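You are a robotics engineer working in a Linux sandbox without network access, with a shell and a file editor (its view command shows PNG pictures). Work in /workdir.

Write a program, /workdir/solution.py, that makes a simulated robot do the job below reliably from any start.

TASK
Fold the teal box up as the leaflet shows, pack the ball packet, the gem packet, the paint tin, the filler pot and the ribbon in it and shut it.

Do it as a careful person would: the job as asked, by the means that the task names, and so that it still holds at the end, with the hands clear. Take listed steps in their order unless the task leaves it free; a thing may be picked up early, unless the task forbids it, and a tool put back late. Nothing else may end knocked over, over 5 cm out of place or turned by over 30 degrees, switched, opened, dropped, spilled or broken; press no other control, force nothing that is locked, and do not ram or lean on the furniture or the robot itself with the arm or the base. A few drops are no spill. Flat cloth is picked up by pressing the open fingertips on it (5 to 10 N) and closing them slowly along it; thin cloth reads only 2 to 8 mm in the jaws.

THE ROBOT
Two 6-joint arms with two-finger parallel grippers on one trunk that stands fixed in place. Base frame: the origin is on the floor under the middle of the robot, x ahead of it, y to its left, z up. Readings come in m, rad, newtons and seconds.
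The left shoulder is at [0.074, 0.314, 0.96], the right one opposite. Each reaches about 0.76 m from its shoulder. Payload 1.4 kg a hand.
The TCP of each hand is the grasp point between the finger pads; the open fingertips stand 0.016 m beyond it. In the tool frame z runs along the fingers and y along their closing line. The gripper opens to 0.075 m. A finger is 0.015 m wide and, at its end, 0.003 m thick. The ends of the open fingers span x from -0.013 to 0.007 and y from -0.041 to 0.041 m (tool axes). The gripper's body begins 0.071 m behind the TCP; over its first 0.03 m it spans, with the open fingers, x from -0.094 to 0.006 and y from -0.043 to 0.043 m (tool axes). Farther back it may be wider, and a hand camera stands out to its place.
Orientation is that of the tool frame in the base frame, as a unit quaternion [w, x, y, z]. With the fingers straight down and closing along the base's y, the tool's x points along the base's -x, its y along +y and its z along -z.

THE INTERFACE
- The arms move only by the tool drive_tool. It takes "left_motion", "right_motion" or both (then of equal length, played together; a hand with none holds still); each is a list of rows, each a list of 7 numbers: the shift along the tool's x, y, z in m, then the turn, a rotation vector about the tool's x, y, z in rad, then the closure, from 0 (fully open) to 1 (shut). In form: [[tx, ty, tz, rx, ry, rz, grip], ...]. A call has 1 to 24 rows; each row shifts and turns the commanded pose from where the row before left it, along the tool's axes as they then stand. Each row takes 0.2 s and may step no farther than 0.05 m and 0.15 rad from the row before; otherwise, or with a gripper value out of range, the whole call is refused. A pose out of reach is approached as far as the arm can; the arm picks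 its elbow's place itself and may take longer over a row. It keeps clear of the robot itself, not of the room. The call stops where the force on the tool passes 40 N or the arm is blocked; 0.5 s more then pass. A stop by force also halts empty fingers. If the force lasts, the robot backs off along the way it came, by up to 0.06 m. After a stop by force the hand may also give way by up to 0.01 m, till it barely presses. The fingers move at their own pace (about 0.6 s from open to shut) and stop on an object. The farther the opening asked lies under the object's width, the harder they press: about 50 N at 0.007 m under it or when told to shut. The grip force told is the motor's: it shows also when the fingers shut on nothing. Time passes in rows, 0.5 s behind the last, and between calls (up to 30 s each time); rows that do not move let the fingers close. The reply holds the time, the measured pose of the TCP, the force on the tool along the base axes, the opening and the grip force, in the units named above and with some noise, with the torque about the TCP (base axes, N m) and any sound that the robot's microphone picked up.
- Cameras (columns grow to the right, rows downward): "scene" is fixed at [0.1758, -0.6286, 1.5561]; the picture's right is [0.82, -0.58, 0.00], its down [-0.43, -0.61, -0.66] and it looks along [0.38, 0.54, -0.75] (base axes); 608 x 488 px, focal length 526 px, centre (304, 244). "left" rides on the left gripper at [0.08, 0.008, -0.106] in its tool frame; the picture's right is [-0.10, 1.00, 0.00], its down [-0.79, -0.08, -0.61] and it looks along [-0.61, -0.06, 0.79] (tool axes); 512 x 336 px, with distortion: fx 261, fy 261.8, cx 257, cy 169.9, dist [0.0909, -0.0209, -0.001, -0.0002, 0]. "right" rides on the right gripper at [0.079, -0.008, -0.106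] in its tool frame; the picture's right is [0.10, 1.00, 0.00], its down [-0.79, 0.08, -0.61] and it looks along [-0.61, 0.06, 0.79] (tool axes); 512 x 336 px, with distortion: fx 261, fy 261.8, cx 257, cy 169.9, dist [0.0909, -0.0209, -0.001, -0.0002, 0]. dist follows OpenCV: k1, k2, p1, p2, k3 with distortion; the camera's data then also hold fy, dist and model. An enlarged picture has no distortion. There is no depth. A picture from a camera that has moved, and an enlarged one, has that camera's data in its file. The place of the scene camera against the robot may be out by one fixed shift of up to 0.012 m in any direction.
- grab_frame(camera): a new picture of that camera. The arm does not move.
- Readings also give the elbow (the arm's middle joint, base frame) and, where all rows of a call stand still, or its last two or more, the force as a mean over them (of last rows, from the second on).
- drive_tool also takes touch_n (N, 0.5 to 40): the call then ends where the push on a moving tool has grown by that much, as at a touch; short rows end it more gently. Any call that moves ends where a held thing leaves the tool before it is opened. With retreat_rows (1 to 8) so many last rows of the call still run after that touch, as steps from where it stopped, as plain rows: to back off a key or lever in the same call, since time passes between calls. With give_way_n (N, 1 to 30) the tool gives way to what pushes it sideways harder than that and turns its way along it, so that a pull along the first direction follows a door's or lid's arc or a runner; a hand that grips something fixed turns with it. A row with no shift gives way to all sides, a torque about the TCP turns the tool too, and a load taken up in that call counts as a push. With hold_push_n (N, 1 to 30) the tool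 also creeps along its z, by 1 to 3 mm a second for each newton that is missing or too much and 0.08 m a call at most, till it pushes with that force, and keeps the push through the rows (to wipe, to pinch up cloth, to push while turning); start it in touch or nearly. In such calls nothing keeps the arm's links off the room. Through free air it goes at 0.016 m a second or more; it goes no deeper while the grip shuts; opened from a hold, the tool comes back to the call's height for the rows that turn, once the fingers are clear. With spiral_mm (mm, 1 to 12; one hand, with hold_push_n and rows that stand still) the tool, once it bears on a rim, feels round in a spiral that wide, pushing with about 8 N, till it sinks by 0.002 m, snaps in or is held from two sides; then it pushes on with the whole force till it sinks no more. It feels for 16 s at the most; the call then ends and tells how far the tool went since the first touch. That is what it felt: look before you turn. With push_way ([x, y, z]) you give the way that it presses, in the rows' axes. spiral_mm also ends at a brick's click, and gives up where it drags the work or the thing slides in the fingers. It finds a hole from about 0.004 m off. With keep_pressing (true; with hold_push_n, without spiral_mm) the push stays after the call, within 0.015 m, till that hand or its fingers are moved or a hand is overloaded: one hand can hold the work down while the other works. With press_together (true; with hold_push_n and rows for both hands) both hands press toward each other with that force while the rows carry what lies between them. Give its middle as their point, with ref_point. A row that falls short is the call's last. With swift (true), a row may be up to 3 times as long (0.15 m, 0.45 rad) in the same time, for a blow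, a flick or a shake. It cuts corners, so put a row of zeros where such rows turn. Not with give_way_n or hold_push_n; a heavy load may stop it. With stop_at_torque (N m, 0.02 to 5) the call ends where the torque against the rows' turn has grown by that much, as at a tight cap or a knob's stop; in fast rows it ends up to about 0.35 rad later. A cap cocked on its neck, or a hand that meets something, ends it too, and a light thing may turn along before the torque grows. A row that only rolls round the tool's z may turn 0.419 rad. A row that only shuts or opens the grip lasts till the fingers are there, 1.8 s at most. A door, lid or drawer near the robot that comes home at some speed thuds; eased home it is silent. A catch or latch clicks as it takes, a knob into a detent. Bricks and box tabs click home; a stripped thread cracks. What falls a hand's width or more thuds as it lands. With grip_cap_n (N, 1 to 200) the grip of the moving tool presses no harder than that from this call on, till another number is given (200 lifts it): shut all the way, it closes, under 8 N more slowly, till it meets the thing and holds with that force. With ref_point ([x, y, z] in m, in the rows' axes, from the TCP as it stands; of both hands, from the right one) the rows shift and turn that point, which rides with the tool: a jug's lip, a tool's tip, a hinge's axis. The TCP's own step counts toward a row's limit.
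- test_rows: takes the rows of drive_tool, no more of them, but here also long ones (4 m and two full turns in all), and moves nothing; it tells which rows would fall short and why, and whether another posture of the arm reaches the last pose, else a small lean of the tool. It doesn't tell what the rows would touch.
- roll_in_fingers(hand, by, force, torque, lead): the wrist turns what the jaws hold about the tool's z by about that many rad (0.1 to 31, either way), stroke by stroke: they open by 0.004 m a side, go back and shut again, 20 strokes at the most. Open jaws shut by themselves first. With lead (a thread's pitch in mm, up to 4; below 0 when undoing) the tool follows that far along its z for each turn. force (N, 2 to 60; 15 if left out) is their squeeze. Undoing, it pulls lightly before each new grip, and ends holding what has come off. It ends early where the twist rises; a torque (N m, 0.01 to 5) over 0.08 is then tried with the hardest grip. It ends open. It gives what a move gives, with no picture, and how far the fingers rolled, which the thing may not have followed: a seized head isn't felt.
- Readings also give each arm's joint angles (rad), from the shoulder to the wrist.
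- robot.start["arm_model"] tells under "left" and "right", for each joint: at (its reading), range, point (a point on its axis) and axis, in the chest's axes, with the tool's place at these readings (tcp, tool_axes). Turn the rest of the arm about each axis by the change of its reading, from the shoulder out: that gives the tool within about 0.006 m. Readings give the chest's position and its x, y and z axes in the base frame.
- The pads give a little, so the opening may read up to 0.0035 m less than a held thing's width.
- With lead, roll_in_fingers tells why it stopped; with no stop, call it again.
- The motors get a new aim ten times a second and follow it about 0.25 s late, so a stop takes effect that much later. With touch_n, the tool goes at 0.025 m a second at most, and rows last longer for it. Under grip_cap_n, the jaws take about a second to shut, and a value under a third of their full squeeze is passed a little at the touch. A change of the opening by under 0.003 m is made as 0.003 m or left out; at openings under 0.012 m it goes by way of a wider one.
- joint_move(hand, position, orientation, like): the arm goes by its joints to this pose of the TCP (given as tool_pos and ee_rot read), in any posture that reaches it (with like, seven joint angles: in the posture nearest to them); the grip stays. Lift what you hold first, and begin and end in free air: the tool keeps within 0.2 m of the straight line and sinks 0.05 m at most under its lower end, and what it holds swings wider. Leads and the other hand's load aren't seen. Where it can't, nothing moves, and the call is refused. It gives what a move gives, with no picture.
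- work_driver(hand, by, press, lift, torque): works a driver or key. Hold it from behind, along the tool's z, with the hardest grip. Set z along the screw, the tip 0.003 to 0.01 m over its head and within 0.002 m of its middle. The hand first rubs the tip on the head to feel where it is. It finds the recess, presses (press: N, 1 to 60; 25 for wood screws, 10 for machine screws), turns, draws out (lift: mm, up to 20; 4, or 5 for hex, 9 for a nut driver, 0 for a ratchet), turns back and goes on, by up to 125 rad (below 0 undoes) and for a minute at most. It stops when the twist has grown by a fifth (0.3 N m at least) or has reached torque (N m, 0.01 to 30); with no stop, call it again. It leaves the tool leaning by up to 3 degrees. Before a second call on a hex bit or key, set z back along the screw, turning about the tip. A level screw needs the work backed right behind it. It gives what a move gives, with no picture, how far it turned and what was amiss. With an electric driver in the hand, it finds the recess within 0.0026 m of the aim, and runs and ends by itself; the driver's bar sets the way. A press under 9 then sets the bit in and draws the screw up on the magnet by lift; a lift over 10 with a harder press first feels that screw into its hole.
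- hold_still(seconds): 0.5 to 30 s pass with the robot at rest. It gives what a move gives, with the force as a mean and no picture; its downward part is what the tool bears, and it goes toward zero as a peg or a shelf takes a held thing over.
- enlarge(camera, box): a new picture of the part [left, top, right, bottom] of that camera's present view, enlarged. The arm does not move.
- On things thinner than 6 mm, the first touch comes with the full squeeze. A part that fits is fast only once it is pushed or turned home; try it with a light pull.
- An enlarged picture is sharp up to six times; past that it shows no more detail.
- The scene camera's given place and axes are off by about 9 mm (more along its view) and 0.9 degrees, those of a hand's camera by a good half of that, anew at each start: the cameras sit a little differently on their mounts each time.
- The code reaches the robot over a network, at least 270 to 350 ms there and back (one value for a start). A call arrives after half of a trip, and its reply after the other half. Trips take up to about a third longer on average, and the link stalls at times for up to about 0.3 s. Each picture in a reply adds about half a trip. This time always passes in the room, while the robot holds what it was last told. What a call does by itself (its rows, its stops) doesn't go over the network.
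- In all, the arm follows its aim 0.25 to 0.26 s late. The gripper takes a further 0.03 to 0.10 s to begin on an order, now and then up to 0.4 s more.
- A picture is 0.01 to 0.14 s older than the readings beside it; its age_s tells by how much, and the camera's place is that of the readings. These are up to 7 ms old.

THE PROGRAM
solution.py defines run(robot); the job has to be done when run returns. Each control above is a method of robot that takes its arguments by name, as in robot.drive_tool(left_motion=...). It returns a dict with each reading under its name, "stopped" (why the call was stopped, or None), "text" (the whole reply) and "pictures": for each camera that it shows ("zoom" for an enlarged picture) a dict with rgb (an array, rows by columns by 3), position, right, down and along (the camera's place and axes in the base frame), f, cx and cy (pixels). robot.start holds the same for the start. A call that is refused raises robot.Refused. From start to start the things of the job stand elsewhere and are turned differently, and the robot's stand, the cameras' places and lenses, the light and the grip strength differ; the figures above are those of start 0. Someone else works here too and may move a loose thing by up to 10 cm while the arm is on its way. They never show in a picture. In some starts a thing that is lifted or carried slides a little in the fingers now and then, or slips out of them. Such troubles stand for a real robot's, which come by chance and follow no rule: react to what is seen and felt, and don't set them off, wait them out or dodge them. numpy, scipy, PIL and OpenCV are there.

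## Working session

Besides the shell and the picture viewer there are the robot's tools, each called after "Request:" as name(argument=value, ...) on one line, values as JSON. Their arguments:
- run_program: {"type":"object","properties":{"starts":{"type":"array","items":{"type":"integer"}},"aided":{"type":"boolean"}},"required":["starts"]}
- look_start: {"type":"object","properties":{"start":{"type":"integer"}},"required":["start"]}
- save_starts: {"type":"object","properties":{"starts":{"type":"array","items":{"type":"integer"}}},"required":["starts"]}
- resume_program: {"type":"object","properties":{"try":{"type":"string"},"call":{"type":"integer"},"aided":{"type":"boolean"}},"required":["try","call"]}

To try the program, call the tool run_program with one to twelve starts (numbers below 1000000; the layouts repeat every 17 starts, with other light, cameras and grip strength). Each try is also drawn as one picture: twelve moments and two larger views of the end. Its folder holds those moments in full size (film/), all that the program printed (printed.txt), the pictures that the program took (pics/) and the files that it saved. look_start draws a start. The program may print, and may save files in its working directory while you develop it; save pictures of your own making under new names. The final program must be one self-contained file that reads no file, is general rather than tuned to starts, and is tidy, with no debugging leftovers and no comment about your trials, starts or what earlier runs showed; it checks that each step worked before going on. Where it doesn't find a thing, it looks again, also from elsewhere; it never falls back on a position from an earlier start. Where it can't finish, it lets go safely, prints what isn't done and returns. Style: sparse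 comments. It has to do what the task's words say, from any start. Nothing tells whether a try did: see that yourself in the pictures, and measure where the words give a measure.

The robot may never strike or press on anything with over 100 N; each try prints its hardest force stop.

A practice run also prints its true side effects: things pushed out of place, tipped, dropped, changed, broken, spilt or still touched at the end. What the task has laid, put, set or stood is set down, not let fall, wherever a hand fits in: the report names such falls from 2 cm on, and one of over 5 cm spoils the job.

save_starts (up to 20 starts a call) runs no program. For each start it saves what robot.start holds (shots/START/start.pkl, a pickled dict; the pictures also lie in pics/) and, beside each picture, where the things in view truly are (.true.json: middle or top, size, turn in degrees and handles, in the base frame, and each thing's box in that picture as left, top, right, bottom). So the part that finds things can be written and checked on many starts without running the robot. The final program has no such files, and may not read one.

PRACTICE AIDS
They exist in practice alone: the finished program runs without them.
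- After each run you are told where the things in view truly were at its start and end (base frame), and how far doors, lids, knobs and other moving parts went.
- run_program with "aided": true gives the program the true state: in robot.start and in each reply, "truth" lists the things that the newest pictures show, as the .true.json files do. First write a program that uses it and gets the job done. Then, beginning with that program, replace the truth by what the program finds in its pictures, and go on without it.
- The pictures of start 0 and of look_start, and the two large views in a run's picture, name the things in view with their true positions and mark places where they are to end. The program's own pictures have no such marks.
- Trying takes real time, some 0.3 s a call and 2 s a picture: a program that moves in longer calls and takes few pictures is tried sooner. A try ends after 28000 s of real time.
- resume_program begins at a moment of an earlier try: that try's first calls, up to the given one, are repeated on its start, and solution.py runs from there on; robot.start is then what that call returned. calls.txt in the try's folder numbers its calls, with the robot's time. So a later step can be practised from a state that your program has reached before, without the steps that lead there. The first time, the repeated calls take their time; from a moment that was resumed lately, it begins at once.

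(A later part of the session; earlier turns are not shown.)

```bash
cd /workdir; cat dev_motion.py dev_pinch.py dev_ear.py dev_front.py dev_lid.py; cat dev_cal.py | cut -c1-400; cat exp.py
```

```text
import pickle, time
np.set_printoptions(suppress=True,linewidth=200,precision=1)
TN={'right side':'near','left side':'far','right front ear':'near front ear','left front ear':'far front ear','right back ear':'near back ear','left back ear':'far back ear','front wall':'front','wall top':'top','inner wall':'inner','back wall':'back','lid':'lid','lid flap':'flap','right lid wing':'near wing','left lid wing':'far wing'}
def tipT(R,p,off=(0,0,TIP)): return frame(R,p-R@np.array(off))
KP=np.array([80,80,80,10,10,10.]); FLEX=np.array([.06,.06,.06,.42,.42,.42])*RAD
class Rig:
    def __init__(s, robot, n=7):
        s.robot=robot; s.r=robot.start
        s.arm={h:Arm(START,h) for h in HANDS}
        for h in HANDS: s.arm[h].errors=np.array(CAL[f'start{n}',h])
        s.cmd={h:read_pose(s.r,h) for h in HANDS}
        s.grip={h:float(np.clip(1-s.r[h+'_gripper_width']/.075,0,1).round(1)) for h in HANDS}
        s.F={h:np.zeros(3) for h in HANDS}; s.at=dict(s.F); s.scale=dict.fromkeys(HANDS,1); s.want={h:s.pose(h) for h in HANDS}; s.bias={h:np.zeros(6) for h in HANDS}
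        s.log=[]; s.calls=[]; Rig.me=s; s.T={}; s.upd(s.r); s.n=0; s.lb=0
    def upd(s,r):
        for t in r.get('truth',[]): s.T[t['name']]=t
        s.seen={TN[t['name'][9:]]:t['now'] for t in r.get('truth',[]) if t['name'][9:] in TN}
    def box(s):
        b=s.T['teal box']; return Box(*b['centre'][:2],(b['yaw']-180)*RAD,{v:s.T['teal box '+k]['now']*RAD for k,v in TN.items() if 'teal box '+k in s.T})
    def pose(s,h):
        T=read_pose(s.r,h); ch=s.arm[h].chain; q=ch.solve(T)[0]
        return s.arm[h].true(ch.forward(q-FLEX*ch.torques(q,s.at[h],s.F[h]*s.scale[h]))@inv(ch.forward(q))@T)
    def tip(s,h): return apply(s.pose(h),[0,0,TIP])
    def say(s,tag,h,B):
        b=s.T['teal box']
        print(tag,'#%d'%s.n,'tip',apply(inv(B),s.tip(h))*1e3,'F',s.r[h+'_ft_force'],*(['box',b['centre'],b['yaw'],b['tilt']] if s.lb!=(b['centre'],b['yaw'],b['tilt']) else []),{k:int(v) for k,v in s.seen.items() if abs(v)>.9}); s.lb=(b['centre'],b['yaw'],b['tilt'])
    def move(s,h,Ts,grip=None,v=.15,w=.7,F=None,at=(0,0,TIP),fix=0,**kw):
        if isinstance(Ts,np.ndarray): Ts=[Ts]
        g0=s.grip[h]
        if grip is None: grip=g0
        gs=grip if isinstance(grip,list) else [grip]*len(Ts)
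        s.grip[h]=gs[-1]
        arm=s.arm[h]; ch=arm.chain
        P=[];G=[];A=s.want[h]; F0=s.F[h]; F1=np.zeros(3) if F is None else np.array(F,float)
        for k,B in enumerate(Ts):
            d,a=gap(A,B); n=max(1,int(np.ceil(max(d/min(.045,v*.2),a/min(.135,w*.2),np.linalg.norm(F1-F0)/4))))
            for i in range(n):
                t=(i+1)/n; q,m,_=ch.solve(arm.to_read(blend(A,B,t)))
                if m<.02 and i==n-1: print('margin',h,round(m,2))
                dq=ch.torques(q,at,F0+(F1-F0)*t)*(1/KP+FLEX); dd,aa=gap(ch.forward(q),ch.forward(q+dq)); s.scale[h]=1/max(1,dd/.085,aa/.28); P.append(ch.forward(q+s.bias[h]+dq*s.scale[h])); G.append(gs[k])
            A=B; F0=F1
        s.want[h]=A; s.F[h]=F1; s.at[h]=at
        for i in range(0,len(P),24):
            rows=[]
            for B,gr in zip(P[i:i+24],G[i:i+24]):
                D=inv(s.cmd[h])@B; rows.append([*map(float,D[:3,3]),*map(float,rotvec(D[:3,:3])),float(gr)]); s.cmd[h]=B
            s.r=s.robot.drive_tool(**{h+'_motion':rows},**kw); s.upd(s.r); s.n+=1
            s.calls.append(dict(h=h,cmd=dict(s.cmd),kw=kw,r={k:v for k,v in s.r.items() if k!='pictures'}))
            odd=[l for l in s.r['text'].split('\n') if not l.startswith(('stops so far','left_','right_','t:','chest','left joints','right joints'))]
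            if odd: print('  !',' | '.join(odd)[:260])
            if s.r['stopped'] or 'out of reach' in s.r['text']:
                s.cmd[h]=read_pose(s.r,h); s.F[h]=np.zeros(3); s.want[h]=s.pose(h); s.bias[h]*=0; return s.r
        if fix and gap(s.pose(h)@frame(None,at),A@frame(None,at))[0]>.001:
            s.bias[h]+=.8*(q-ch.solve(read_pose(s.r,h))[0]); s.move(h,A,F=F,at=at,fix=fix-1)
        return s.r
    def here(s,h): return s.arm[h].true(s.cmd[h])
    def snap(s,cam,tag='',box=None):
        r=s.robot.enlarge(camera=cam,box=box) if box else s.robot.grab_frame(camera=cam)
        s.upd(r); s.n+=1
        s.log.append(dict(tag=tag,cam=cam,r=r,last={k:v for k,v in s.r.items() if k!='pictures'},cmd=dict(s.cmd)))
        return r
    def zoom(s,p,half=.16,tag=''):
        v=View(START['pictures']['scene']); c=apply(inv(v.pose),p); u,w=v.project(c); k=v.f[0]/c[2]*half
        return s.snap('scene',tag,[int(max(0,u-k*1.25)),int(max(0,w-k)),int(min(608,u+k*1.25)),int(min(488,w+k))])
    def save(s):
        pickle.dump(dict(start=s.robot.start,log=s.log),open('log.pkl','wb'))

import sys,atexit
def quiet(f):
    def run(robot):
        import io,contextlib,traceback
        with open('out.txt','w') as o, contextlib.redirect_stdout(o):
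            try: f(robot)
            except Exception: traceback.print_exc(file=o)
            pickle.dump(Rig.me.calls,open('calls.pkl','wb')); Rig.me.save()
    return run
LENGTH={'near':53.3,'far':53.3,'near wing':46.2,'far wing':46.2,'flap':42.9,'inner':50.}
def site(box,name,along):
    parent,hinge,axis,_=PANELS[name]; B=box.pose
    u=B[:3,:3]@np.cross(Z,axis); a=B[:3,:3]@axis
    return apply(B,hinge+np.abs(axis)*along),u,a
def pinch(g,name,along,cam,target,h='right',lean=36,press=26,hold=8,log=8,d0=.009):
    box=g.box(); th0=box.fold[name]; L=LENGTH[name]/1e3; c=CARD/2
    if name=='inner': th0+=box.fold['top']; d0=.014
    H,u,a=site(box,name,along); xt=a*np.sign(a@cam); roll=th0<31*RAD
    span=L*np.cos(th0)+c*np.sin(th0)
    d=d0 if roll else min(.044,.071-span); w0=min(.075,d+span+.006)
    def hand(t,w,z=0):
        R=aim(np.sin(t)*u-np.cos(t)*Z,xt); s=-np.sign(R[:,1]@u); at=np.array([-.003,s*w/2,TIP])
        return tipT(R,H-d*u+Z*(c+z+.003*max(0,np.sin(t))),at),at
    def width(th,t):
        if th-t<np.pi/2: return L*np.cos(th-t)+c*np.sin(th-t)+d*np.cos(t)-c*np.sin(t)
        return (c+d*np.sin(th)+c*np.cos(th))/np.sin(th-t)
    def say(tag):
        T=g.pose(h); w=g.r[h+'_gripper_width']; s=np.sign(hand(0,1)[1][1]); b=g.T['teal box']
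        p=[apply(T,[-.003,k*s*w/2,TIP])-H for k in(1,-1)]
        print(' ',tag,'A %.1f %.1f B %.1f %.1f'%tuple(1e3*x for q in p for x in(q@u,q[2])),'w %.1f'%(w*1e3),g.r[h+'_gripper_force'],'Fu %.1f Fz %.1f'%(g.r[h+'_ft_force']@u,g.r[h+'_ft_force'][2]),b['centre'][:2],g.seen.get(name),g.seen.get('top') if name=='inner' else '')
    print('pinch',name,'from %.0f d %.1f'%(th0/RAD,d*1e3))
    t0=-2*RAD if roll else 0
    g.move(h,[hand(t0,w0,.075)[0]],grip=1-w0/.075,grip_cap_n=200,v=.25,w=1.2)
    g.move(h,[hand(t0,w0,.058)[0]],fix=1); g.move(h,[hand(t0,w0,.004)[0]],fix=2)
    T,at=hand(t0,w0,-.004); g.move(h,T,v=.03)
    F=-press*Z; T,at=hand(t0,w0); g.move(h,T,F=F,at=at)
    if roll:
        w=width(th0,t0); F=F-3*u; T,at=hand(t0,w)
        g.move(h,[T]*6,grip=1-(w-.008)/.075,F=F,at=at,grip_cap_n=8)
        w=g.r[h+'_gripper_width']; T,at=hand(t0,w)
        g.move(h,[T]*3,grip=1-(w-.004)/.075,F=F,at=at,grip_cap_n=200); say('shut')
        for t in np.linspace(0,lean,3)[1:]*RAD:
            g.move(h,hand(t,w-.003*t/.6)[0],F=F,at=at,w=.35); say('t%.0f'%(t/RAD))
            if g.r['stopped']: break
    else:
        over=L*np.sin(th0-t0)-d*np.sin(t0); path=[]; t=t0; th=th0
        top=min(target*RAD,np.arccos(np.clip((.004-d*np.cos(lean*RAD))/L,-1,1))+lean*RAD); F=F*.8
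        while th<top-1e-6:
            if th-t>52*RAD: th=min(top,th+3*RAD); t=min(lean*RAD,t+1*RAD)
            else: t=t+1.5*RAD; th=min(top,t+np.arcsin(min(.9,(over+d*np.sin(t))/L)))
            path.append((t,th))
        w=width(th0,t0); T,at=hand(t0,w-.001); g.move(h,[T]*3,grip=1-(w-.002)/.075,F=F,at=at)
        for i in range(0,len(path),log):
            P=path[i:i+log]; W=[width(th,t) for t,th in P]; at=hand(0,W[-1])[1]
            g.move(h,[hand(t,w)[0] for (t,th),w in zip(P,W)],w=.15,grip=[float(np.clip(1-(w-.001)/.075,0,1)) for w in W],F=F,at=at)
            t=P[-1][0]; say('t%.0f th%.0f w%.1f'%(t/RAD,P[-1][1]/RAD,W[-1]*1e3))
            if g.r['stopped']: break
    if hold: g.r=g.robot.hold_still(seconds=hold); g.upd(g.r); say('held')
    w=g.r[h+'_gripper_width']
    ws=np.linspace(w,.075,5); g.move(h,[hand(t,x)[0] for x in ws],grip=[1-x/.075 for x in ws],F=g.F[h]*.6,at=at)
    T,at=hand(t,.075,.002); g.move(h,T,at=at)
    g.move(h,[T@frame(None,[0,0,-.03]),hand(0,.075,.085)[0]]); g.snap('scene'); g.r=g.robot.hold_still(seconds=.5); g.upd(g.r); say('up #%d'%g.n)
    return g.box().fold[name]/RAD
def hold(g,h,p,z,cam,press=12):
    B=g.box().pose; R=aim(B[:3,:3]@unit(z),B[:3,:3]@unit(cam)); p=apply(B,np.r_[p,CARD/2])
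    corners=np.array([[.007,0,TIP],[-.013,0,TIP]]); at=corners[np.argmin((corners@R.T)[:,2])]
    g.move(h,[tipT(R,p+Z*.09,at)],grip=1,v=.25,w=1.2,grip_cap_n=200)
    g.move(h,[tipT(R,p+Z*.008,at)],fix=1); g.move(h,tipT(R,p-Z*.004,at),v=.03)
    g.move(h,tipT(R,p,at),F=-press*Z,at=at); g.say('hold',h,B)
def unhold(g,h,up=.09):
    T=g.want[h]; g.move(h,T,at=g.at[h]); g.move(h,frame(None,Z*up)@T)
def ear(g,side,end,goal=150,h='right',rho=.046,z=.032,wait=8,tilt=20,lead=0):
    box=g.box(); B=box.pose; name=f'{side} {end} ear'
    s=1 if side=='far' else -1; e=1 if end=='front' else -1
    t=tilt*RAD if s>0 else 0
    R=aim([-s*np.cos(t),-e*np.sin(t),0],Y*e*s); G=tipT(R,np.array([s*(.0815+z),e*(.0835+rho),0]),[-.003,0,TIP])
    def hand(b,a=87*RAD): return box.folded({side:a,name:b*RAD}).frames()[name]@G
    def say(tag):
        b=g.T['teal box']; E=inv(g.want[h])@g.pose(h)
        print(' ',tag,'err',E[:3,3]*1e3,rotvec(E[:3,:3])/RAD,'w %.1f'%(g.r[h+'_gripper_width']*1e3),g.r[h+'_gripper_force'],b['centre'],b['yaw'],b['tilt'],g.seen.get(side),g.seen.get(name))
    b0=box.fold[name]/RAD; T=hand(b0,box.fold[side]); T[:3,:3]=hand(b0+lead)[:3,:3]; w=.04; b0+=lead
    g.move(h,T@frame(None,[0,0,-.06]),grip=1-w/.075,v=.25,w=1.2,grip_cap_n=200); g.move(h,T,fix=1); say('start')
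    g.move(h,T,grip=.8); T=hand(b0); g.move(h,T,grip=1); g.move(h,T); say('shut')
    for bs in np.array_split(np.linspace(b0,goal,19),3):
        g.move(h,[hand(b) for b in bs],v=.05); say('b%d'%bs[-1])
    g.r=g.robot.hold_still(seconds=wait); g.upd(g.r); say('held'); g.zoom(T[:3,3],.12,'ear')
    g.move(h,[hand(b) for b in np.linspace(goal,90,8)],v=.05); say('back')
    T=hand(90); g.move(h,T,grip=.65); g.move(h,T@frame(None,[0,0,-.07])); g.snap('scene'); say('up #%d'%g.n)
def allsay(g,tag,h):
    b=g.T['teal box']; E=inv(g.want[h])@g.pose(h)
    print(' ',tag,'#%d'%g.n,h,'err',E[:3,3]*1e3,'w %.1f'%(g.r[h+'_gripper_width']*1e3),g.r[h+'_gripper_force'],g.r[h+'_ft_force'],b['centre'],b['yaw'],b['tilt'],{k:v for k,v in g.seen.items() if abs(v)>.9 and 'front e' not in k and k not in ('near','far')})
def take_side(g,h,side,y,tilt,cam):
    box=g.box(); s=1 if side=='far' else -1; t=tilt*RAD
    G=tipT(aim([-s*np.cos(t),np.sin(t),0],cam),np.array([s*(.0815+.028),y,0]),[-.003,0,TIP])
    T=box.frames()[side]@G
    g.move(h,T@frame(None,[0,0,-.07]),grip=.5,v=.25,w=1.2,grip_cap_n=200); g.move(h,T,fix=1); g.move(h,T,grip=1)
    T=box.folded({side:89*RAD}).frames()[side]@G; g.move(h,T); allsay(g,'took',h)
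    return inv(box.pose)@T
def side_hand(B,x,y,z,tau,w,finger):
    R=B[:3,:3]@aim([0,-np.sin(tau*RAD),-np.cos(tau*RAD)],-X); s=np.sign(R[:,1]@B[:3,1])*(1 if finger=='B' else -1)
    return tipT(R,apply(B,[x,y,z]),[-.003,s*w/2,TIP])
def front(g,goal):
    G=take_side(g,'right','near',-.03,30,-Y); B=g.box().pose; h='left'
    up=B@about(np.array([0,-.0865,-.0014]),X*9*RAD)
    g.move('right',up@G,v=.05,fix=1); allsay(g,'pitched','right')
    w=.05; x=-.01
    g.move(h,side_hand(B,x,.27,.09,40,w,'B'),grip=1-w/.075,v=.25,w=1.2)
    g.move(h,[side_hand(B,x,.215,.025,45,.075,'B')],grip=0,fix=1)
    g.move(h,[side_hand(B,x,.195,.008,45,.075,'B'),side_hand(B,x,.172,.008,45,.075,'B')],v=.05); allsay(g,'under',h); g.zoom(apply(B,[0,.1,0]),.16)
    g.move('right',B@G,v=.05,fix=1); allsay(g,'down','right')
    for part in([(20,.080,45),(35,.070,45),(50,.06,40)],[(65,.048,35),(80,.042,25),(92,.04,20)]):
        g.move(h,[side_hand(B,x,.0865+r*np.cos(a*RAD)+.0014,r*np.sin(a*RAD),t,.075,'B') for a,r,t in part],v=.06); allsay(g,'a%d'%part[-1][0],h)
    g.r=g.robot.hold_still(seconds=6); g.zoom(apply(B,[0,.1,0]),.16)
    g.move(h,[side_hand(B,x,.125,.045,30,.075,'B'),side_hand(B,x,.20,.14,30,.075,'B')]); allsay(g,'off',h)
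    B=Box(*goal).pose; g.move('right',B@G,v=.05,fix=1); g.snap('scene'); allsay(g,'moved','right')
    return G
def roll_over(g,x=-.01,r=.043):
    h='left'; box=g.box(); B=box.pose
    def hand(a,top,inner,tau,w=None,back=0):
        F=Box(0,0,0,dict(front=a*RAD,top=top*RAD,inner=inner*RAD)).frames(np.eye(4))['inner']
        p=apply(F,[0,.1465+r,-.0014-back]); p[1]+=.003*np.clip((100-top-inner)/20,0,1)
        w=w or min(.056,(.089-p[1])/np.cos(tau*RAD))
        return side_hand(B,x,p[1],p[2],tau,w,'A'),float(1-w/.075)
    a0=box.fold['front']/RAD
    T,gr=hand(a0,0,0,50,.056,.03); g.move(h,[frame(None,Z*.05)@T,T],grip=gr,fix=1)
    for part,F in (([(a0,0,0,45,.056),(60,5,5,35,.056),(80,12,12,25,.056),(85,30,13,22,.056),(85,50,13,20,.056)],2),([(85,70,13,20,.056),(86,88,13,18,.056)],4),([(87,88,25,15),(88,88,40,10)],7)):
        P=[hand(*p) for p in part]; g.move(h,[p[0] for p in P],grip=[p[1] for p in P],v=.04,F=-F*Z); allsay(g,str(part[-1]),h)
    def down(z,w,tau=0,y=.088): return side_hand(B,x,y,z,tau,w,'B')
    g.move(h,down(.02,.04,5),grip=1-.04/.075,F=-7*Z,v=.03); allsay(g,'z20',h)
    g.move(h,down(.008,.034),grip=1-.034/.075,F=-4*Z,v=.03,fix=2); allsay(g,'z8',h)
    for w in(.026,.02,.014,.009,.005):
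        g.move(h,[down(.008,w)]*2,grip=1-w/.075,v=.03); allsay(g,'w%d'%(w*1e3),h)
    g.move(h,down(.004,.009),v=.03,F=-20*Z); allsay(g,'push',h)
    T=down(.008,.009)
    g.move(h,[T]*4,grip=1); allsay(g,'clamp',h)
    g.move(h,T,grip=.3); allsay(g,'open',h); g.move(h,frame(None,Z*.1)@T); allsay(g,'up',h);g.zoom(apply(B,[0,.08,0.04]),.13)
def take_front(g,h,x,tilt,cam):
    B=g.box().pose; t=tilt*RAD
    T=B@tipT(aim([np.sin(t),0,-np.cos(t)],cam),np.array([x,.083,.03]),[-.003,0,TIP])
    g.move(h,T@frame(None,[0,0,-.07]),grip=.5,v=.25,w=1.2,grip_cap_n=200); g.move(h,T,fix=1); g.move(h,[T]*5,grip=1,grip_cap_n=25); allsay(g,'took front',h)
    return T
def raise_back(g):
    h='right'; box=g.box()
    G=tipT(aim(Y,-X),np.array([0,-.3024-.025,0]),[-.003,0,TIP])
    def hand(a,f): return box.folded(dict(back=a*RAD,flap=f*RAD)).frames()['flap']@G
    f=box.fold['flap']/RAD; T=hand(0,f)
    g.move(h,T@frame(None,[0,0,-.06]),grip=.6,v=.25,w=1.2); g.move(h,T,fix=1); g.move(h,T,grip=1)
    g.move(h,[hand(a,f) for a in np.linspace(0,75,12)],v=.1); allsay(g,'back up',h); g.r=g.robot.hold_still(seconds=4)
    g.move(h,[hand(a,f) for a in np.linspace(75,35,6)],v=.1); T=hand(35,f)
    g.move(h,T,grip=.6); g.move(h,T@frame(None,[0,0,-.06])); g.move(h,frame(None,Z*.08)@g.want[h]); g.snap('scene'); allsay(g,'let go',h)
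def shut(g,TL,l=.135):
    h='right'; box=g.box(); B=box.pose
    def hand(a,b,tau,off=0):
        F=box.folded(dict(back=a*RAD,lid=b*RAD)).frames()['lid']
        R=B[:3,:3]@aim([0,np.sin(tau*RAD),-np.cos(tau*RAD)],-X)
        return tipT(R,apply(F,[0,-.1397-l,-.003-off]),[-.003,0,TIP])
    a=box.fold['back']/RAD; T=hand(a,0,72,.012)
    g.move(h,[frame(None,Z*.1)@T@frame(None,[0,0,-.11]),T@frame(None,[0,0,-.11])],grip=1,v=.25,w=1.2); g.move(h,T,v=.08); allsay(g,'behind',h)
    for part in([(45,0,72),(60,0,68),(75,0,60),(90,0,55)],[(90,15,50),(90,30,40),(90,45,30),(90,60,25)]):
        g.move(h,[hand(*p) for p in part],v=.08); allsay(g,str(part[-1]),h); g.zoom(apply(B,[0,0,.08]),.18)
    g.move('left',TL,grip=.6); g.move('left',TL@frame(None,[0,0,-.08]));g.move('left',frame(None,[0,.12,.05])@g.want['left'])
    for part,F in(([(90,70,20),(90,78,15)],0),([(90,85,10),(90,90,10)],2),([(90,90,10)]*2,8),([(90,90,10)]*2,20)):
        g.move(h,[hand(*p) for p in part],v=.04,F=-F*Z); allsay(g,str(part[-1]),h)
    g.r=g.robot.hold_still(seconds=8); g.zoom(apply(B,[0,0,.08]),.18)
    g.move(h,hand(90,90,10)); g.move(h,hand(90,90,10,.12)); g.move(h,frame(None,[-.05,0.1,0.05])@g.want[h]); g.zoom(apply(B,[0,0,.08]),.18); allsay(g,'off',h)
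    g.r=g.robot.hold_still(seconds=20); g.zoom(apply(B,[0,0,.08]),.18); allsay(g,'later',h)

def tip_over(g,G,y,angle,wait=0):
    B=g.box().pose; h='right'; sg=-np.sign(y)
    P=[B@about(np.array([0,y,-.0014]),X*sg*a*RAD)@G for a in np.linspace(0,angle,13)]
    g.move(h,P[:7],v=.1); allsay(g,'half',h); g.move(h,P[7:],v=.1); allsay(g,'tipped',h); g.zoom(apply(B,[0,y,.05]),.2)
    if wait: g.r=g.robot.hold_still(seconds=wait)
    g.move(h,P[::-1],v=.1); g.snap('scene'); allsay(g,'down',h)
def let_go(g,h):
    T=g.want[h]; g.move(h,T,grip=.6); g.move(h,T@frame(None,[0,0,-.06])); g.move(h,frame(None,Z*.08)@g.want[h])
CAL={('start7', 'right'): [0.00823, -0.03564, 0.0125, -0.00299, 0.04083, 0.01319, -0.00027, 0.00501, -0.00345, -0.00184, 0.00039, 0.00258, 0.00446, -0.00222, 1e-05, 0.00186, 0.01748], ('start7', 'left'): [0.00663, -0.00649, -0.00336, 0.0257, 0.0374, 0.0199, 0.00559, 0.00326, 0.00181, -0.00556, 0.0018, -0.00285, -0.00517, -0.00258, -0.00121, 0.00154, 0.02252], ('start5', 'right'): [0.00076, -0.0442
@quiet
def run(robot):
    g=Rig(robot); g.snap('scene'); h='right'
    g.move(h,frame(None,Z*.06)@g.want[h])
    G=take_side(g,h,'near',0.,-22,-Y)
    g.move(h,Box(.42,-.08,0).pose@G,v=.05,fix=1); g.snap('scene')
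    tip_over(g,G,-.0865,88); let_go(g,h); g.snap('scene'); allsay(g,'rest',h)
    g.r=robot.hold_still(seconds=10); g.snap('scene'); allsay(g,'rest',h)
    box=g.box(); a=box.fold['back']; R=aim(-Z,-Y)
    def P(a,z=0): return tipT(R,apply(box.folded(dict(back=a)).frames()['lid'],[0,-.235,.0014+z]),[.007,0,TIP])
    g.move(h,[P(a,.06),P(a,.01)],grip=1)
    for i in range(2):
        g.move(h,[P(x) for x in np.linspace(a,0,6)],v=.08); g.move(h,P(0),F=-10*Z); allsay(g,'flat',h); g.r=robot.hold_still(seconds=10)
        g.move(h,P(0)); g.move(h,[P(x,.01) for x in np.linspace(0,a,6)],v=.08); g.snap('scene'); allsay(g,'rest',h)
```

View /workdir/pics/leaf.png

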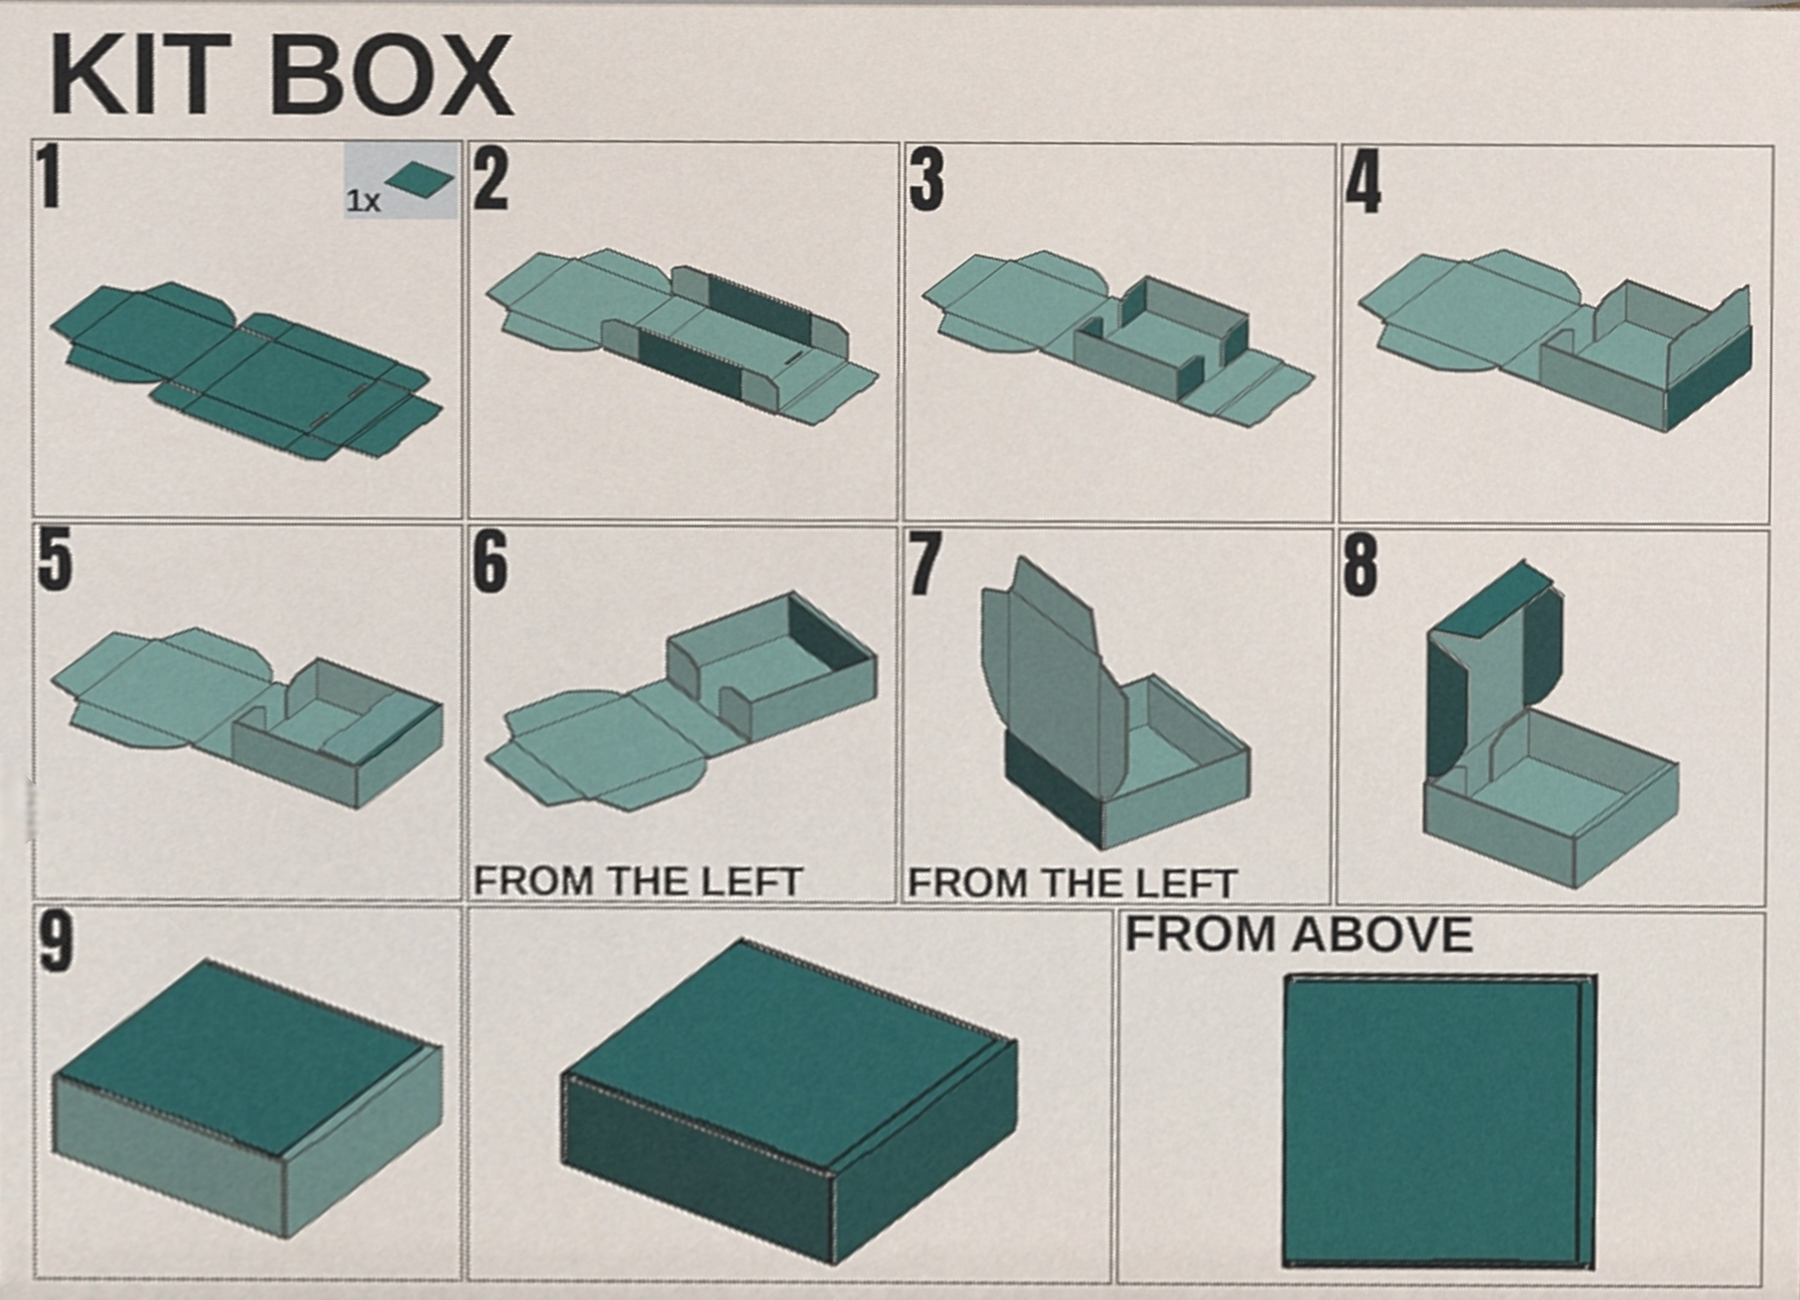

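View /workdir/start0/pics/000_scene.png

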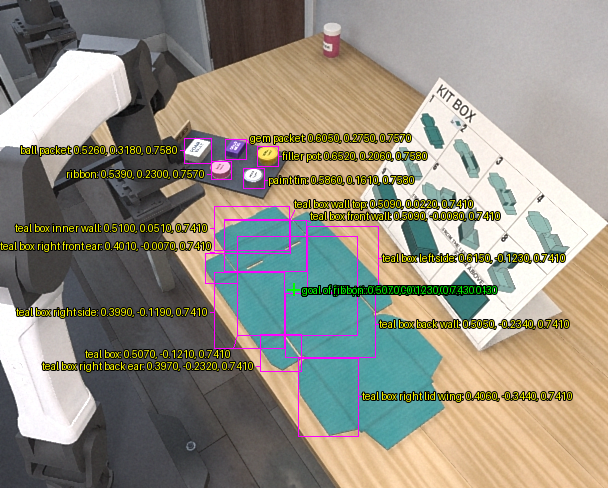

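```bash
cd /workdir; cat fit0.py cal2.py cal1.py outline.py sheet.py; ls runs | tail -8; ls runs/045_start7; cat runs/045_start7/out.txt
```

```text
import pickle,sys
exec(open('src/a_kin.py').read()+open('src/b_box.py').read()+open('src/c_see.py').read())
def fitflat(v,box,C,show=None):
    m=RIM_ACROSS<0; P=apply(box.pose,RIM_AT[m]+[0,0,CARD/2]); D=RIM_WAY[m]@box.pose[:3,:3].T; O=np.cross(D,Z)
    for R in (30,30,20,14,8,5,3,3):
        Ci=inv(C); c=apply(Ci,P); uv=v.project(c); t=v.project(apply(Ci,P+D*.001))-uv; t/=np.linalg.norm(t,axis=1)[:,None]+1e-9
        n=np.c_[-t[:,1],t[:,0]]; n*=np.sign(((v.project(apply(Ci,P+O*.001))-uv)*n).sum(1))[:,None]
        s=np.arange(-R-3,R+3.1,.5); pts=uv[:,None]+n[:,None]*s[:,None]; col=v.sample(pts)
        a=col[...,1]-col[...,0]; te=tealness(col)
        g=a[:,4:-8]-a[:,8:-4]
        ok=(te[:,2:-10]>.2)&(te[:,10:-2]<-.05)&v.holds(pts[:,6:-6])
        ok[:,1:-1]&=(g[:,1:-1]>=g[:,:-2])&(g[:,1:-1]>=g[:,2:])
        ss=s[6:-6]; sc=np.where(ok,np.abs(ss),1e3); k=sc.argmin(1); good=(sc.min(1)<1e3)&(c[:,2]>.03)
        i=np.arange(len(k)); kk=np.clip(k,1,len(ss)-2); den=g[i,kk-1]-2*g[i,kk]+g[i,kk+1]; off=ss[k]+.25*np.clip((g[i,kk-1]-g[i,kk+1])/np.minimum(den,-1e-3),-1,1)
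        tgt=(uv+n*off[:,None])[good]; ng=n[good]; Pg=P[good]
        f=least_squares(lambda x:np.r_[((v.project(apply(inv(C@frame(rot(x[3:]),x[:3])),Pg))-tgt)*ng).sum(1),x[:3]*30,x[3:]*10],np.zeros(6),loss='cauchy',f_scale=max(.5,R/6),x_scale=[.01]*3+[.05]*3)
        C=C@frame(rot(f.x[3:]),f.x[:3])
    r=f.fun[:-6]; cov=np.linalg.inv(f.jac.T@f.jac)
    return C,(np.abs(r)<1).sum(),np.median(np.abs(r)),np.median(r),np.sqrt(np.diag(cov))
if __name__=='__main__':
  for run in sys.argv[1:]:
    D=pickle.load(open(f'runs/{run}/log.pkl','rb'));L=D['log']
    b=[t for t in D['start']['truth'] if t['name']=='teal box'][0]
    box=Box(*b['centre'][:2],(b['yaw']-180)*RAD); out=[]
    for l in L[:36]:
        h=l['cam']; v=View(l['r']['pictures'][h]); C,n,e,bias,sd=fitflat(v,box,v.pose)
        T=read_pose(l['last'],h); M=inv(T)@v.pose; Tt=C@inv(M)
        q=np.array(l['last'][h+'_joint angles'])[Chain.USED]; ch=Chain(D['start'],h)
        dq=ch.solve(Tt)[0]-q
        print(h,n,'%.2f %.2f'%(e,bias),np.round(sd[:3].max()*1e3,1),'dp',np.round((Tt-T)[:3,3]*1e3,1),'dr',np.round(rotvec(T[:3,:3].T@Tt[:3,:3])/RAD,1),'dq',np.round(dq/RAD,1))
        out.append(dict(h=h,C=C,M=M,T=T,q=q,n=n,e=e,sd=sd))
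    pickle.dump(out,open(f'runs/{run}/fit.pkl','wb'))
import pickle,sys,glob
for f in sorted(glob.glob('src/*.py')): exec(open(f).read())
np.set_printoptions(suppress=True,linewidth=200,precision=2)
out={}
for run in ['004_start7','004_start5']:
  D=pickle.load(open(f'runs/{run}/log.pkl','rb')); O=pickle.load(open(f'runs/{run}/fit.pkl','rb'))
  for x,l in zip(O,D['log']): x['v']=View(l['r']['pictures'][l['cam']]); x['w']=l['last'][l['cam']+'_gripper_width']
  for h in('right','left'):
    A=Arm(D['start'],h); o=[x for x in O if x['h']==h and x['e']<.3 and x['n']>80]
    tip=apply(inv(A.mount),[0,0,.016])
    def res(p):
        r=[]
        for x in o:
            C=A.camera(x['v'],p); w=x['sd'][:3].max()*1e3+.5
            r+=list((apply(C,tip)-apply(x['C'],tip))*1e3/w)+list(rotvec(C[:3,:3].T@x['C'][:3,:3])*200/w)
        return np.r_[r,(p-A.PRIOR)/A.SPREAD*.6]
    f=least_squares(res,A.errors,loss='soft_l1',x_scale=A.SPREAD); r=f.fun[:-17].reshape(-1,6)*np.array([x['sd'][:3].max()*1e3+.5 for x in o])[:,None]
    print(run,h,np.sqrt((r**2).mean(0)),f.x[:6]/RAD,f.x[6:12]*1e3,f.x[12:]/RAD); out[run[4:],h]=f.x.round(5).tolist()
    A.errors=f.x; M=A.mount@frame(rot(f.x[12:15]),f.x[9:12])
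    x=o[0]; im=np.median([np.asarray(y['v'].rgb) for y in o if y['w']>.07],0).astype('u1')
    big=cv2.resize(im[110:190,160:370],None,fx=6,fy=6,interpolation=cv2.INTER_CUBIC)
    for P in [(xx,yy,.016) for xx in(-.003,.003) for yy in(-.0405,-.0375,.0375,.0405)]:
        u=x['v'].project(apply(inv(M),P)); cv2.circle(big,tuple(((u-[160,110]+.5)*6).astype(int)),3,(255,0,0),-1)
    out.setdefault('im',[]).append(big[30:330])
cv2.imwrite('pics/t.png',np.vstack(out.pop('im'))[:,:,::-1])
open('dev_cal.py','w').write('CAL='+repr(out)+'\n')
exec(open('cal0.py').read().split("for run in")[0])
for run in ['004_start7','004_start5']:
  D=pickle.load(open(f'runs/{run}/log.pkl','rb')); O=pickle.load(open(f'runs/{run}/fit.pkl','rb'))
  for h in('right','left'):
    ch=Chain(D['start'],h); o=[x for x in O if x['h']==h and x['e']<.3 and x['n']>80]
    M=o[0]['M']; 
    for i,x in enumerate(o): x['tau']=tau(ch,x['q']); x['dir']=np.sign(x['q']-o[i-1]['q'])
    for mode in ('base','base sag', 'base sag dir','tcp'):
        def res(p):
            r=[]
            for x in o:
                dq=p[:6].copy()
                if 'sag' in mode: dq+=p[12:18]*x['tau']
                if 'dir' in mode: dq+=p[18:24]*x['dir']
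                T=ch.forward(x['q']+dq)@inv(ch.forward(x['q']))@x['T']
                if mode=='tcp': T[:3,3]=x['T'][:3,3]
                C=frame(None,p[24:27])@T@M@frame(rot(p[9:12]),p[6:9]); 
                tip=apply(inv(M),[0,0,.016]); w=x['sd'][:3].max()*1e3+.5
                r+=list((apply(C,tip)-apply(x['C'],tip))*1e3/w)+list(rotvec(C[:3,:3].T@x['C'][:3,:3])*200/w)
            return np.r_[r,p[:6]/.1*.4,p[6:9]/.02*.4,p[9:12]/.01*.4,p[12:24]/.02*.4,p[24:]/.05*.4]
        f=least_squares(res,np.zeros(27),loss='soft_l1'); r=f.fun[:-27].reshape(-1,6)*np.array([x['sd'][:3].max()*1e3+.5 for x in o])[:,None]
        print(run,h,mode,'rms',np.sqrt((r**2).mean(0)),'dq',f.x[:6]/RAD,'M',f.x[6:9]*1e3,f.x[9:12]/RAD,'B',f.x[24:]*1e3, *(['sag',f.x[12:18]/RAD] if 'sag' in mode else []),*([f.x[18:24]/RAD] if 'dir' in mode else []))
import cv2,numpy as np
from scipy.ndimage import gaussian_filter1d as G
from scipy.optimize import least_squares
o=np.load('pics/blank.npy').astype('f4');s=4
Hm=np.eye(3)
def warp(Hm):
    A=np.array([[0,s,365*s],[s,0,150*s],[0,0,1.]])
    return cv2.warpPerspective(o,A@Hm@np.linalg.inv(A),(o.shape[1],o.shape[0]),flags=cv2.INTER_LINEAR|cv2.WARP_INVERSE_MAP)
from solution import *
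import rect2
Bc=rect2.B.copy()
for it in range(5):
    if it==0:
        m=((o[...,1]-o[...,0])>25); yy,xx=np.nonzero(m); print(yy.mean()/s-150,xx.mean()/s-365, yy.min()/s-150,yy.max()/s-150,xx.min()/s-365,xx.max()/s-365)
        Hm=np.array([[.985,0,18],[0,.982,-18.5],[0,0,1]])
    w=warp(Hm); g=w[...,1]+w[...,2]; obs=[]
    R=6 if it<2 else 3
    def mn(p,c):
        p=G(p,5)-G(p,30); i=np.argmin(p[int(c-R*s):int(c+R*s)])+int(c-R*s); return i/s
    for y in(86.6,-86.6,-139.6,-302.4):
        for x in(-45,0,45):
            obs.append((1,x,y,mn(g[(x+150-18)*s:(x+150+18)*s].mean(0),(y+365)*s)-365))
    for x,yl in((81.5,(-50,0,50)),(-81.5,(-50,0,50)),(76.5,(-250,-200)),(-76.5,(-250,-200))):
        for y in yl: obs.append((0,x,y,mn(g[:,(y+365-20)*s:(y+365+20)*s].mean(1),(x+150)*s)-150))
    def HH(p): return np.eye(3)+np.r_[p[:6],p[6:]*1e-3,0].reshape(3,3)
    def res(p):
        r=[]
        for k,x,y,v in obs:
            q=HH(p)@[x,y,1]; r.append(q[k]/q[2]-v)
        return r
    f=least_squares(res,np.zeros(8),loss='soft_l1'); Hm=Hm@HH(f.x)
print(np.round(f.fun,1))
w=warp(Hm); m=((w[...,1]-w[...,0])>28).astype('u1')
cs,_=cv2.findContours(m,cv2.RETR_CCOMP,cv2.CHAIN_APPROX_NONE)
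for c in cs:
    if len(c)>200:
        a=cv2.approxPolyDP(c,2.0,True)[:,0]
        print([(round(float(p[1]/s-150),1),round(float(p[0]/s-365),1)) for p in a])
print('----')
con=[(1,-134,88.3,83.5),(1,-134,-84.3,-83.5),(1,85,88,83.5),(1,-85,88.3,83.5),(1,83.5,-84.4,-83.5),(1,-83,-84.5,-83.5),(1,-82,147,139.7),(1,82,146.4,139.7),(1,-79,-142,-139.7),(1,79.5,-141.8,-139.7),(1,-73,-305.1,-302.4),(1,74,-304.1,-302.4),
(0,-135,85,-134.8),(0,-134,-80,-134.8),(0,132,-120,132.8),(0,131.5,130,131.5),(0,-131.8,-120,-132.8)]
con=con[:-3]
sym=[((-123.5,150.8),(123.8,149.5)),((-120.2,-279),(120.5,-278)),((-121.8,-143.2),(122.2,-142.8)),((-76,207),(76.3,206.8)),((-59,-347.5),(60,-346.8)),((-120.8,-196.8),(121,-195.2)),((-83.5,146),(83.9,146))]
def ap(H,p): q=H@[p[0],p[1],1]; return q[:2]/q[2]
def res(p):
    H=HH(p); r=[ap(H,(x,y))[k]-v for k,x,y,v in con]
    for a,b in sym: r+=list(.5*(ap(H,a)*[-1,1]-ap(H,b)))
    return r
f=least_squares(res,np.zeros(8)); print(np.round(f.fun,1)); Hm=Hm@np.linalg.inv(HH(f.x))
w=warp(Hm); m=((w[...,1]-w[...,0])>28).astype('u1')
cs,_=cv2.findContours(m,cv2.RETR_CCOMP,cv2.CHAIN_APPROX_NONE)
for c in cs:
    if len(c)>200:
        a=cv2.approxPolyDP(c,2.0,True)[:,0]
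        print([(round(float(p[1]/s-150),1),round(float(p[0]/s-365),1)) for p in a])
import sys,glob,cv2,numpy as np,os
run=sorted(glob.glob('/workdir/runs/*'+(sys.argv[1] if len(sys.argv)>1 and sys.argv[1]!='-' else '')+'*'))[-1]
fs=sorted(f for f in glob.glob(run+'/pics/*.png') if not os.path.basename(f).startswith('000'))
if len(sys.argv)>2 and sys.argv[2]!='-': fs=[f for f in fs if any(k in os.path.basename(f) for k in sys.argv[2].split(','))]
if len(sys.argv)>3: fs=eval('fs['+sys.argv[3]+']')
W=int(sys.argv[4]) if len(sys.argv)>4 else 400; H=int(W*.8); C=1600//W
T=[]
for f in fs:
    im=cv2.imread(f); k=min(W/im.shape[1],H/im.shape[0]); im=cv2.resize(im,None,fx=k,fy=k,interpolation=cv2.INTER_AREA if k<1 else cv2.INTER_CUBIC)
    b=np.zeros((H,W,3),'u1'); b[:im.shape[0],:im.shape[1]]=im[:H,:W]; b=(255*(b/255.)**.8).astype('u1'); cv2.putText(b,os.path.basename(f)[:-4],(3,14),0,.5,(0,255,255),1); T.append(b)
C=min(C,len(T))
while len(T)%C: T.append(T[0]*0)
cv2.imwrite('/workdir/pics/t.png',np.vstack([np.hstack(T[i:i+C]) for i in range(0,len(T),C)])); print(run,len(fs))
038_start7
039_start7
040_start7
041_start7
042_start7
043_start7
044_start7
045_start7
calls.pkl
calls.txt
film
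film.png
log.pkl
out.txt
pics
printed.txt
solution.py
  took #7 right err [-0.   0.   1.2] w 2.2 53.3 [-0.8, -1.2, 1.3] [0.387, -0.087, 0.742] -172.0 0 {'near back ear': 88.1, 'inner': 98.0, 'top': 81.1, 'front': 89.5, 'far back ear': 88.3}
  half #11 right err [-0.2 -2.4 -1.7] w 2.2 52.3 [3.9, 2.4, 0.8] [0.424, -0.11, 0.804] 179.0 43 {'near back ear': 87.7, 'inner': 98.0, 'top': 81.1, 'front': 89.5, 'back': 39.2, 'far back ear': 88.0}
  tipped #12 right err [-1.5 -3.9 -2.3] w 2.2 53.1 [-3.3, 2.8, 1.0] [0.424, -0.172, 0.83] 179.0 88 {'near back ear': 89.4, 'inner': 98.0, 'top': 81.1, 'front': 89.5, 'back': 86.3, 'lid': 2.0}
  down #15 right err [-1.   0.3 -0.2] w 2.2 52.7 [-4.3, -4.9, 0.9] [0.419, -0.082, 0.743] 179.0 1 {'near back ear': 87.5, 'inner': 98.0, 'top': 81.1, 'front': 89.5, 'back': 27.8, 'far back ear': 87.7}
margin right -0.06
  ! right hand out of reach, approached as far as the arm can: row 3 (row 3: joint 4 at its end (1 is at the shoulder); short by 0.01 m and 0.0 rad)
  rest #19 right err [0. 0. 0.] w 30.2 0.1 [2.0, 2.4, -0.1] [0.419, -0.082, 0.741] 179.0 0 {'top': 81.1, 'inner': 98.0, 'front': 89.5, 'near back ear': 87.5}
  rest #20 right err [-0.2 -0.1 -0.4] w 30.2 0.1 [-0.4, 0.6, -1.2] [0.419, -0.082, 0.741] 179.0 0 {'top': 81.1, 'inner': 98.0, 'front': 89.5, 'near back ear': 87.5}
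  flat #23 right err [-7.6  2.8  2.2] w 0.0 40.0 [0.3, -0.7, 7.4] [0.419, -0.091, 0.778] 179.0 25 {'back': 24.7, 'near back ear': 87.5, 'far back ear': 87.7}
  rest #26 right err [-2.7 -0.1 -1.8] w 0.0 40.0 [1.0, 0.0, -0.6] [0.419, -0.082, 0.741] 179.0 0 {'lid': -1.1, 'back': 25.0, 'far back ear': 87.7, 'near back ear': 87.5, 'top': 81.1}
  flat #28 right err [-6.1  6.   2.1] w 0.0 40.6 [-0.8, 0.6, 5.9] [0.419, -0.09, 0.777] 179.0 24 {'back': 24.1, 'near back ear': 87.5, 'far back ear': 87.7}
  rest #31 right err [-3.3 -0.7  0.3] w 0.0 40.3 [-0.1, -0.4, -0.9] [0.419, -0.082, 0.741] 179.0 0 {'lid': -1.1, 'back': 24.3, 'far back ear': 87.7, 'near back ear': 87.5, 'top': 81.1}
```

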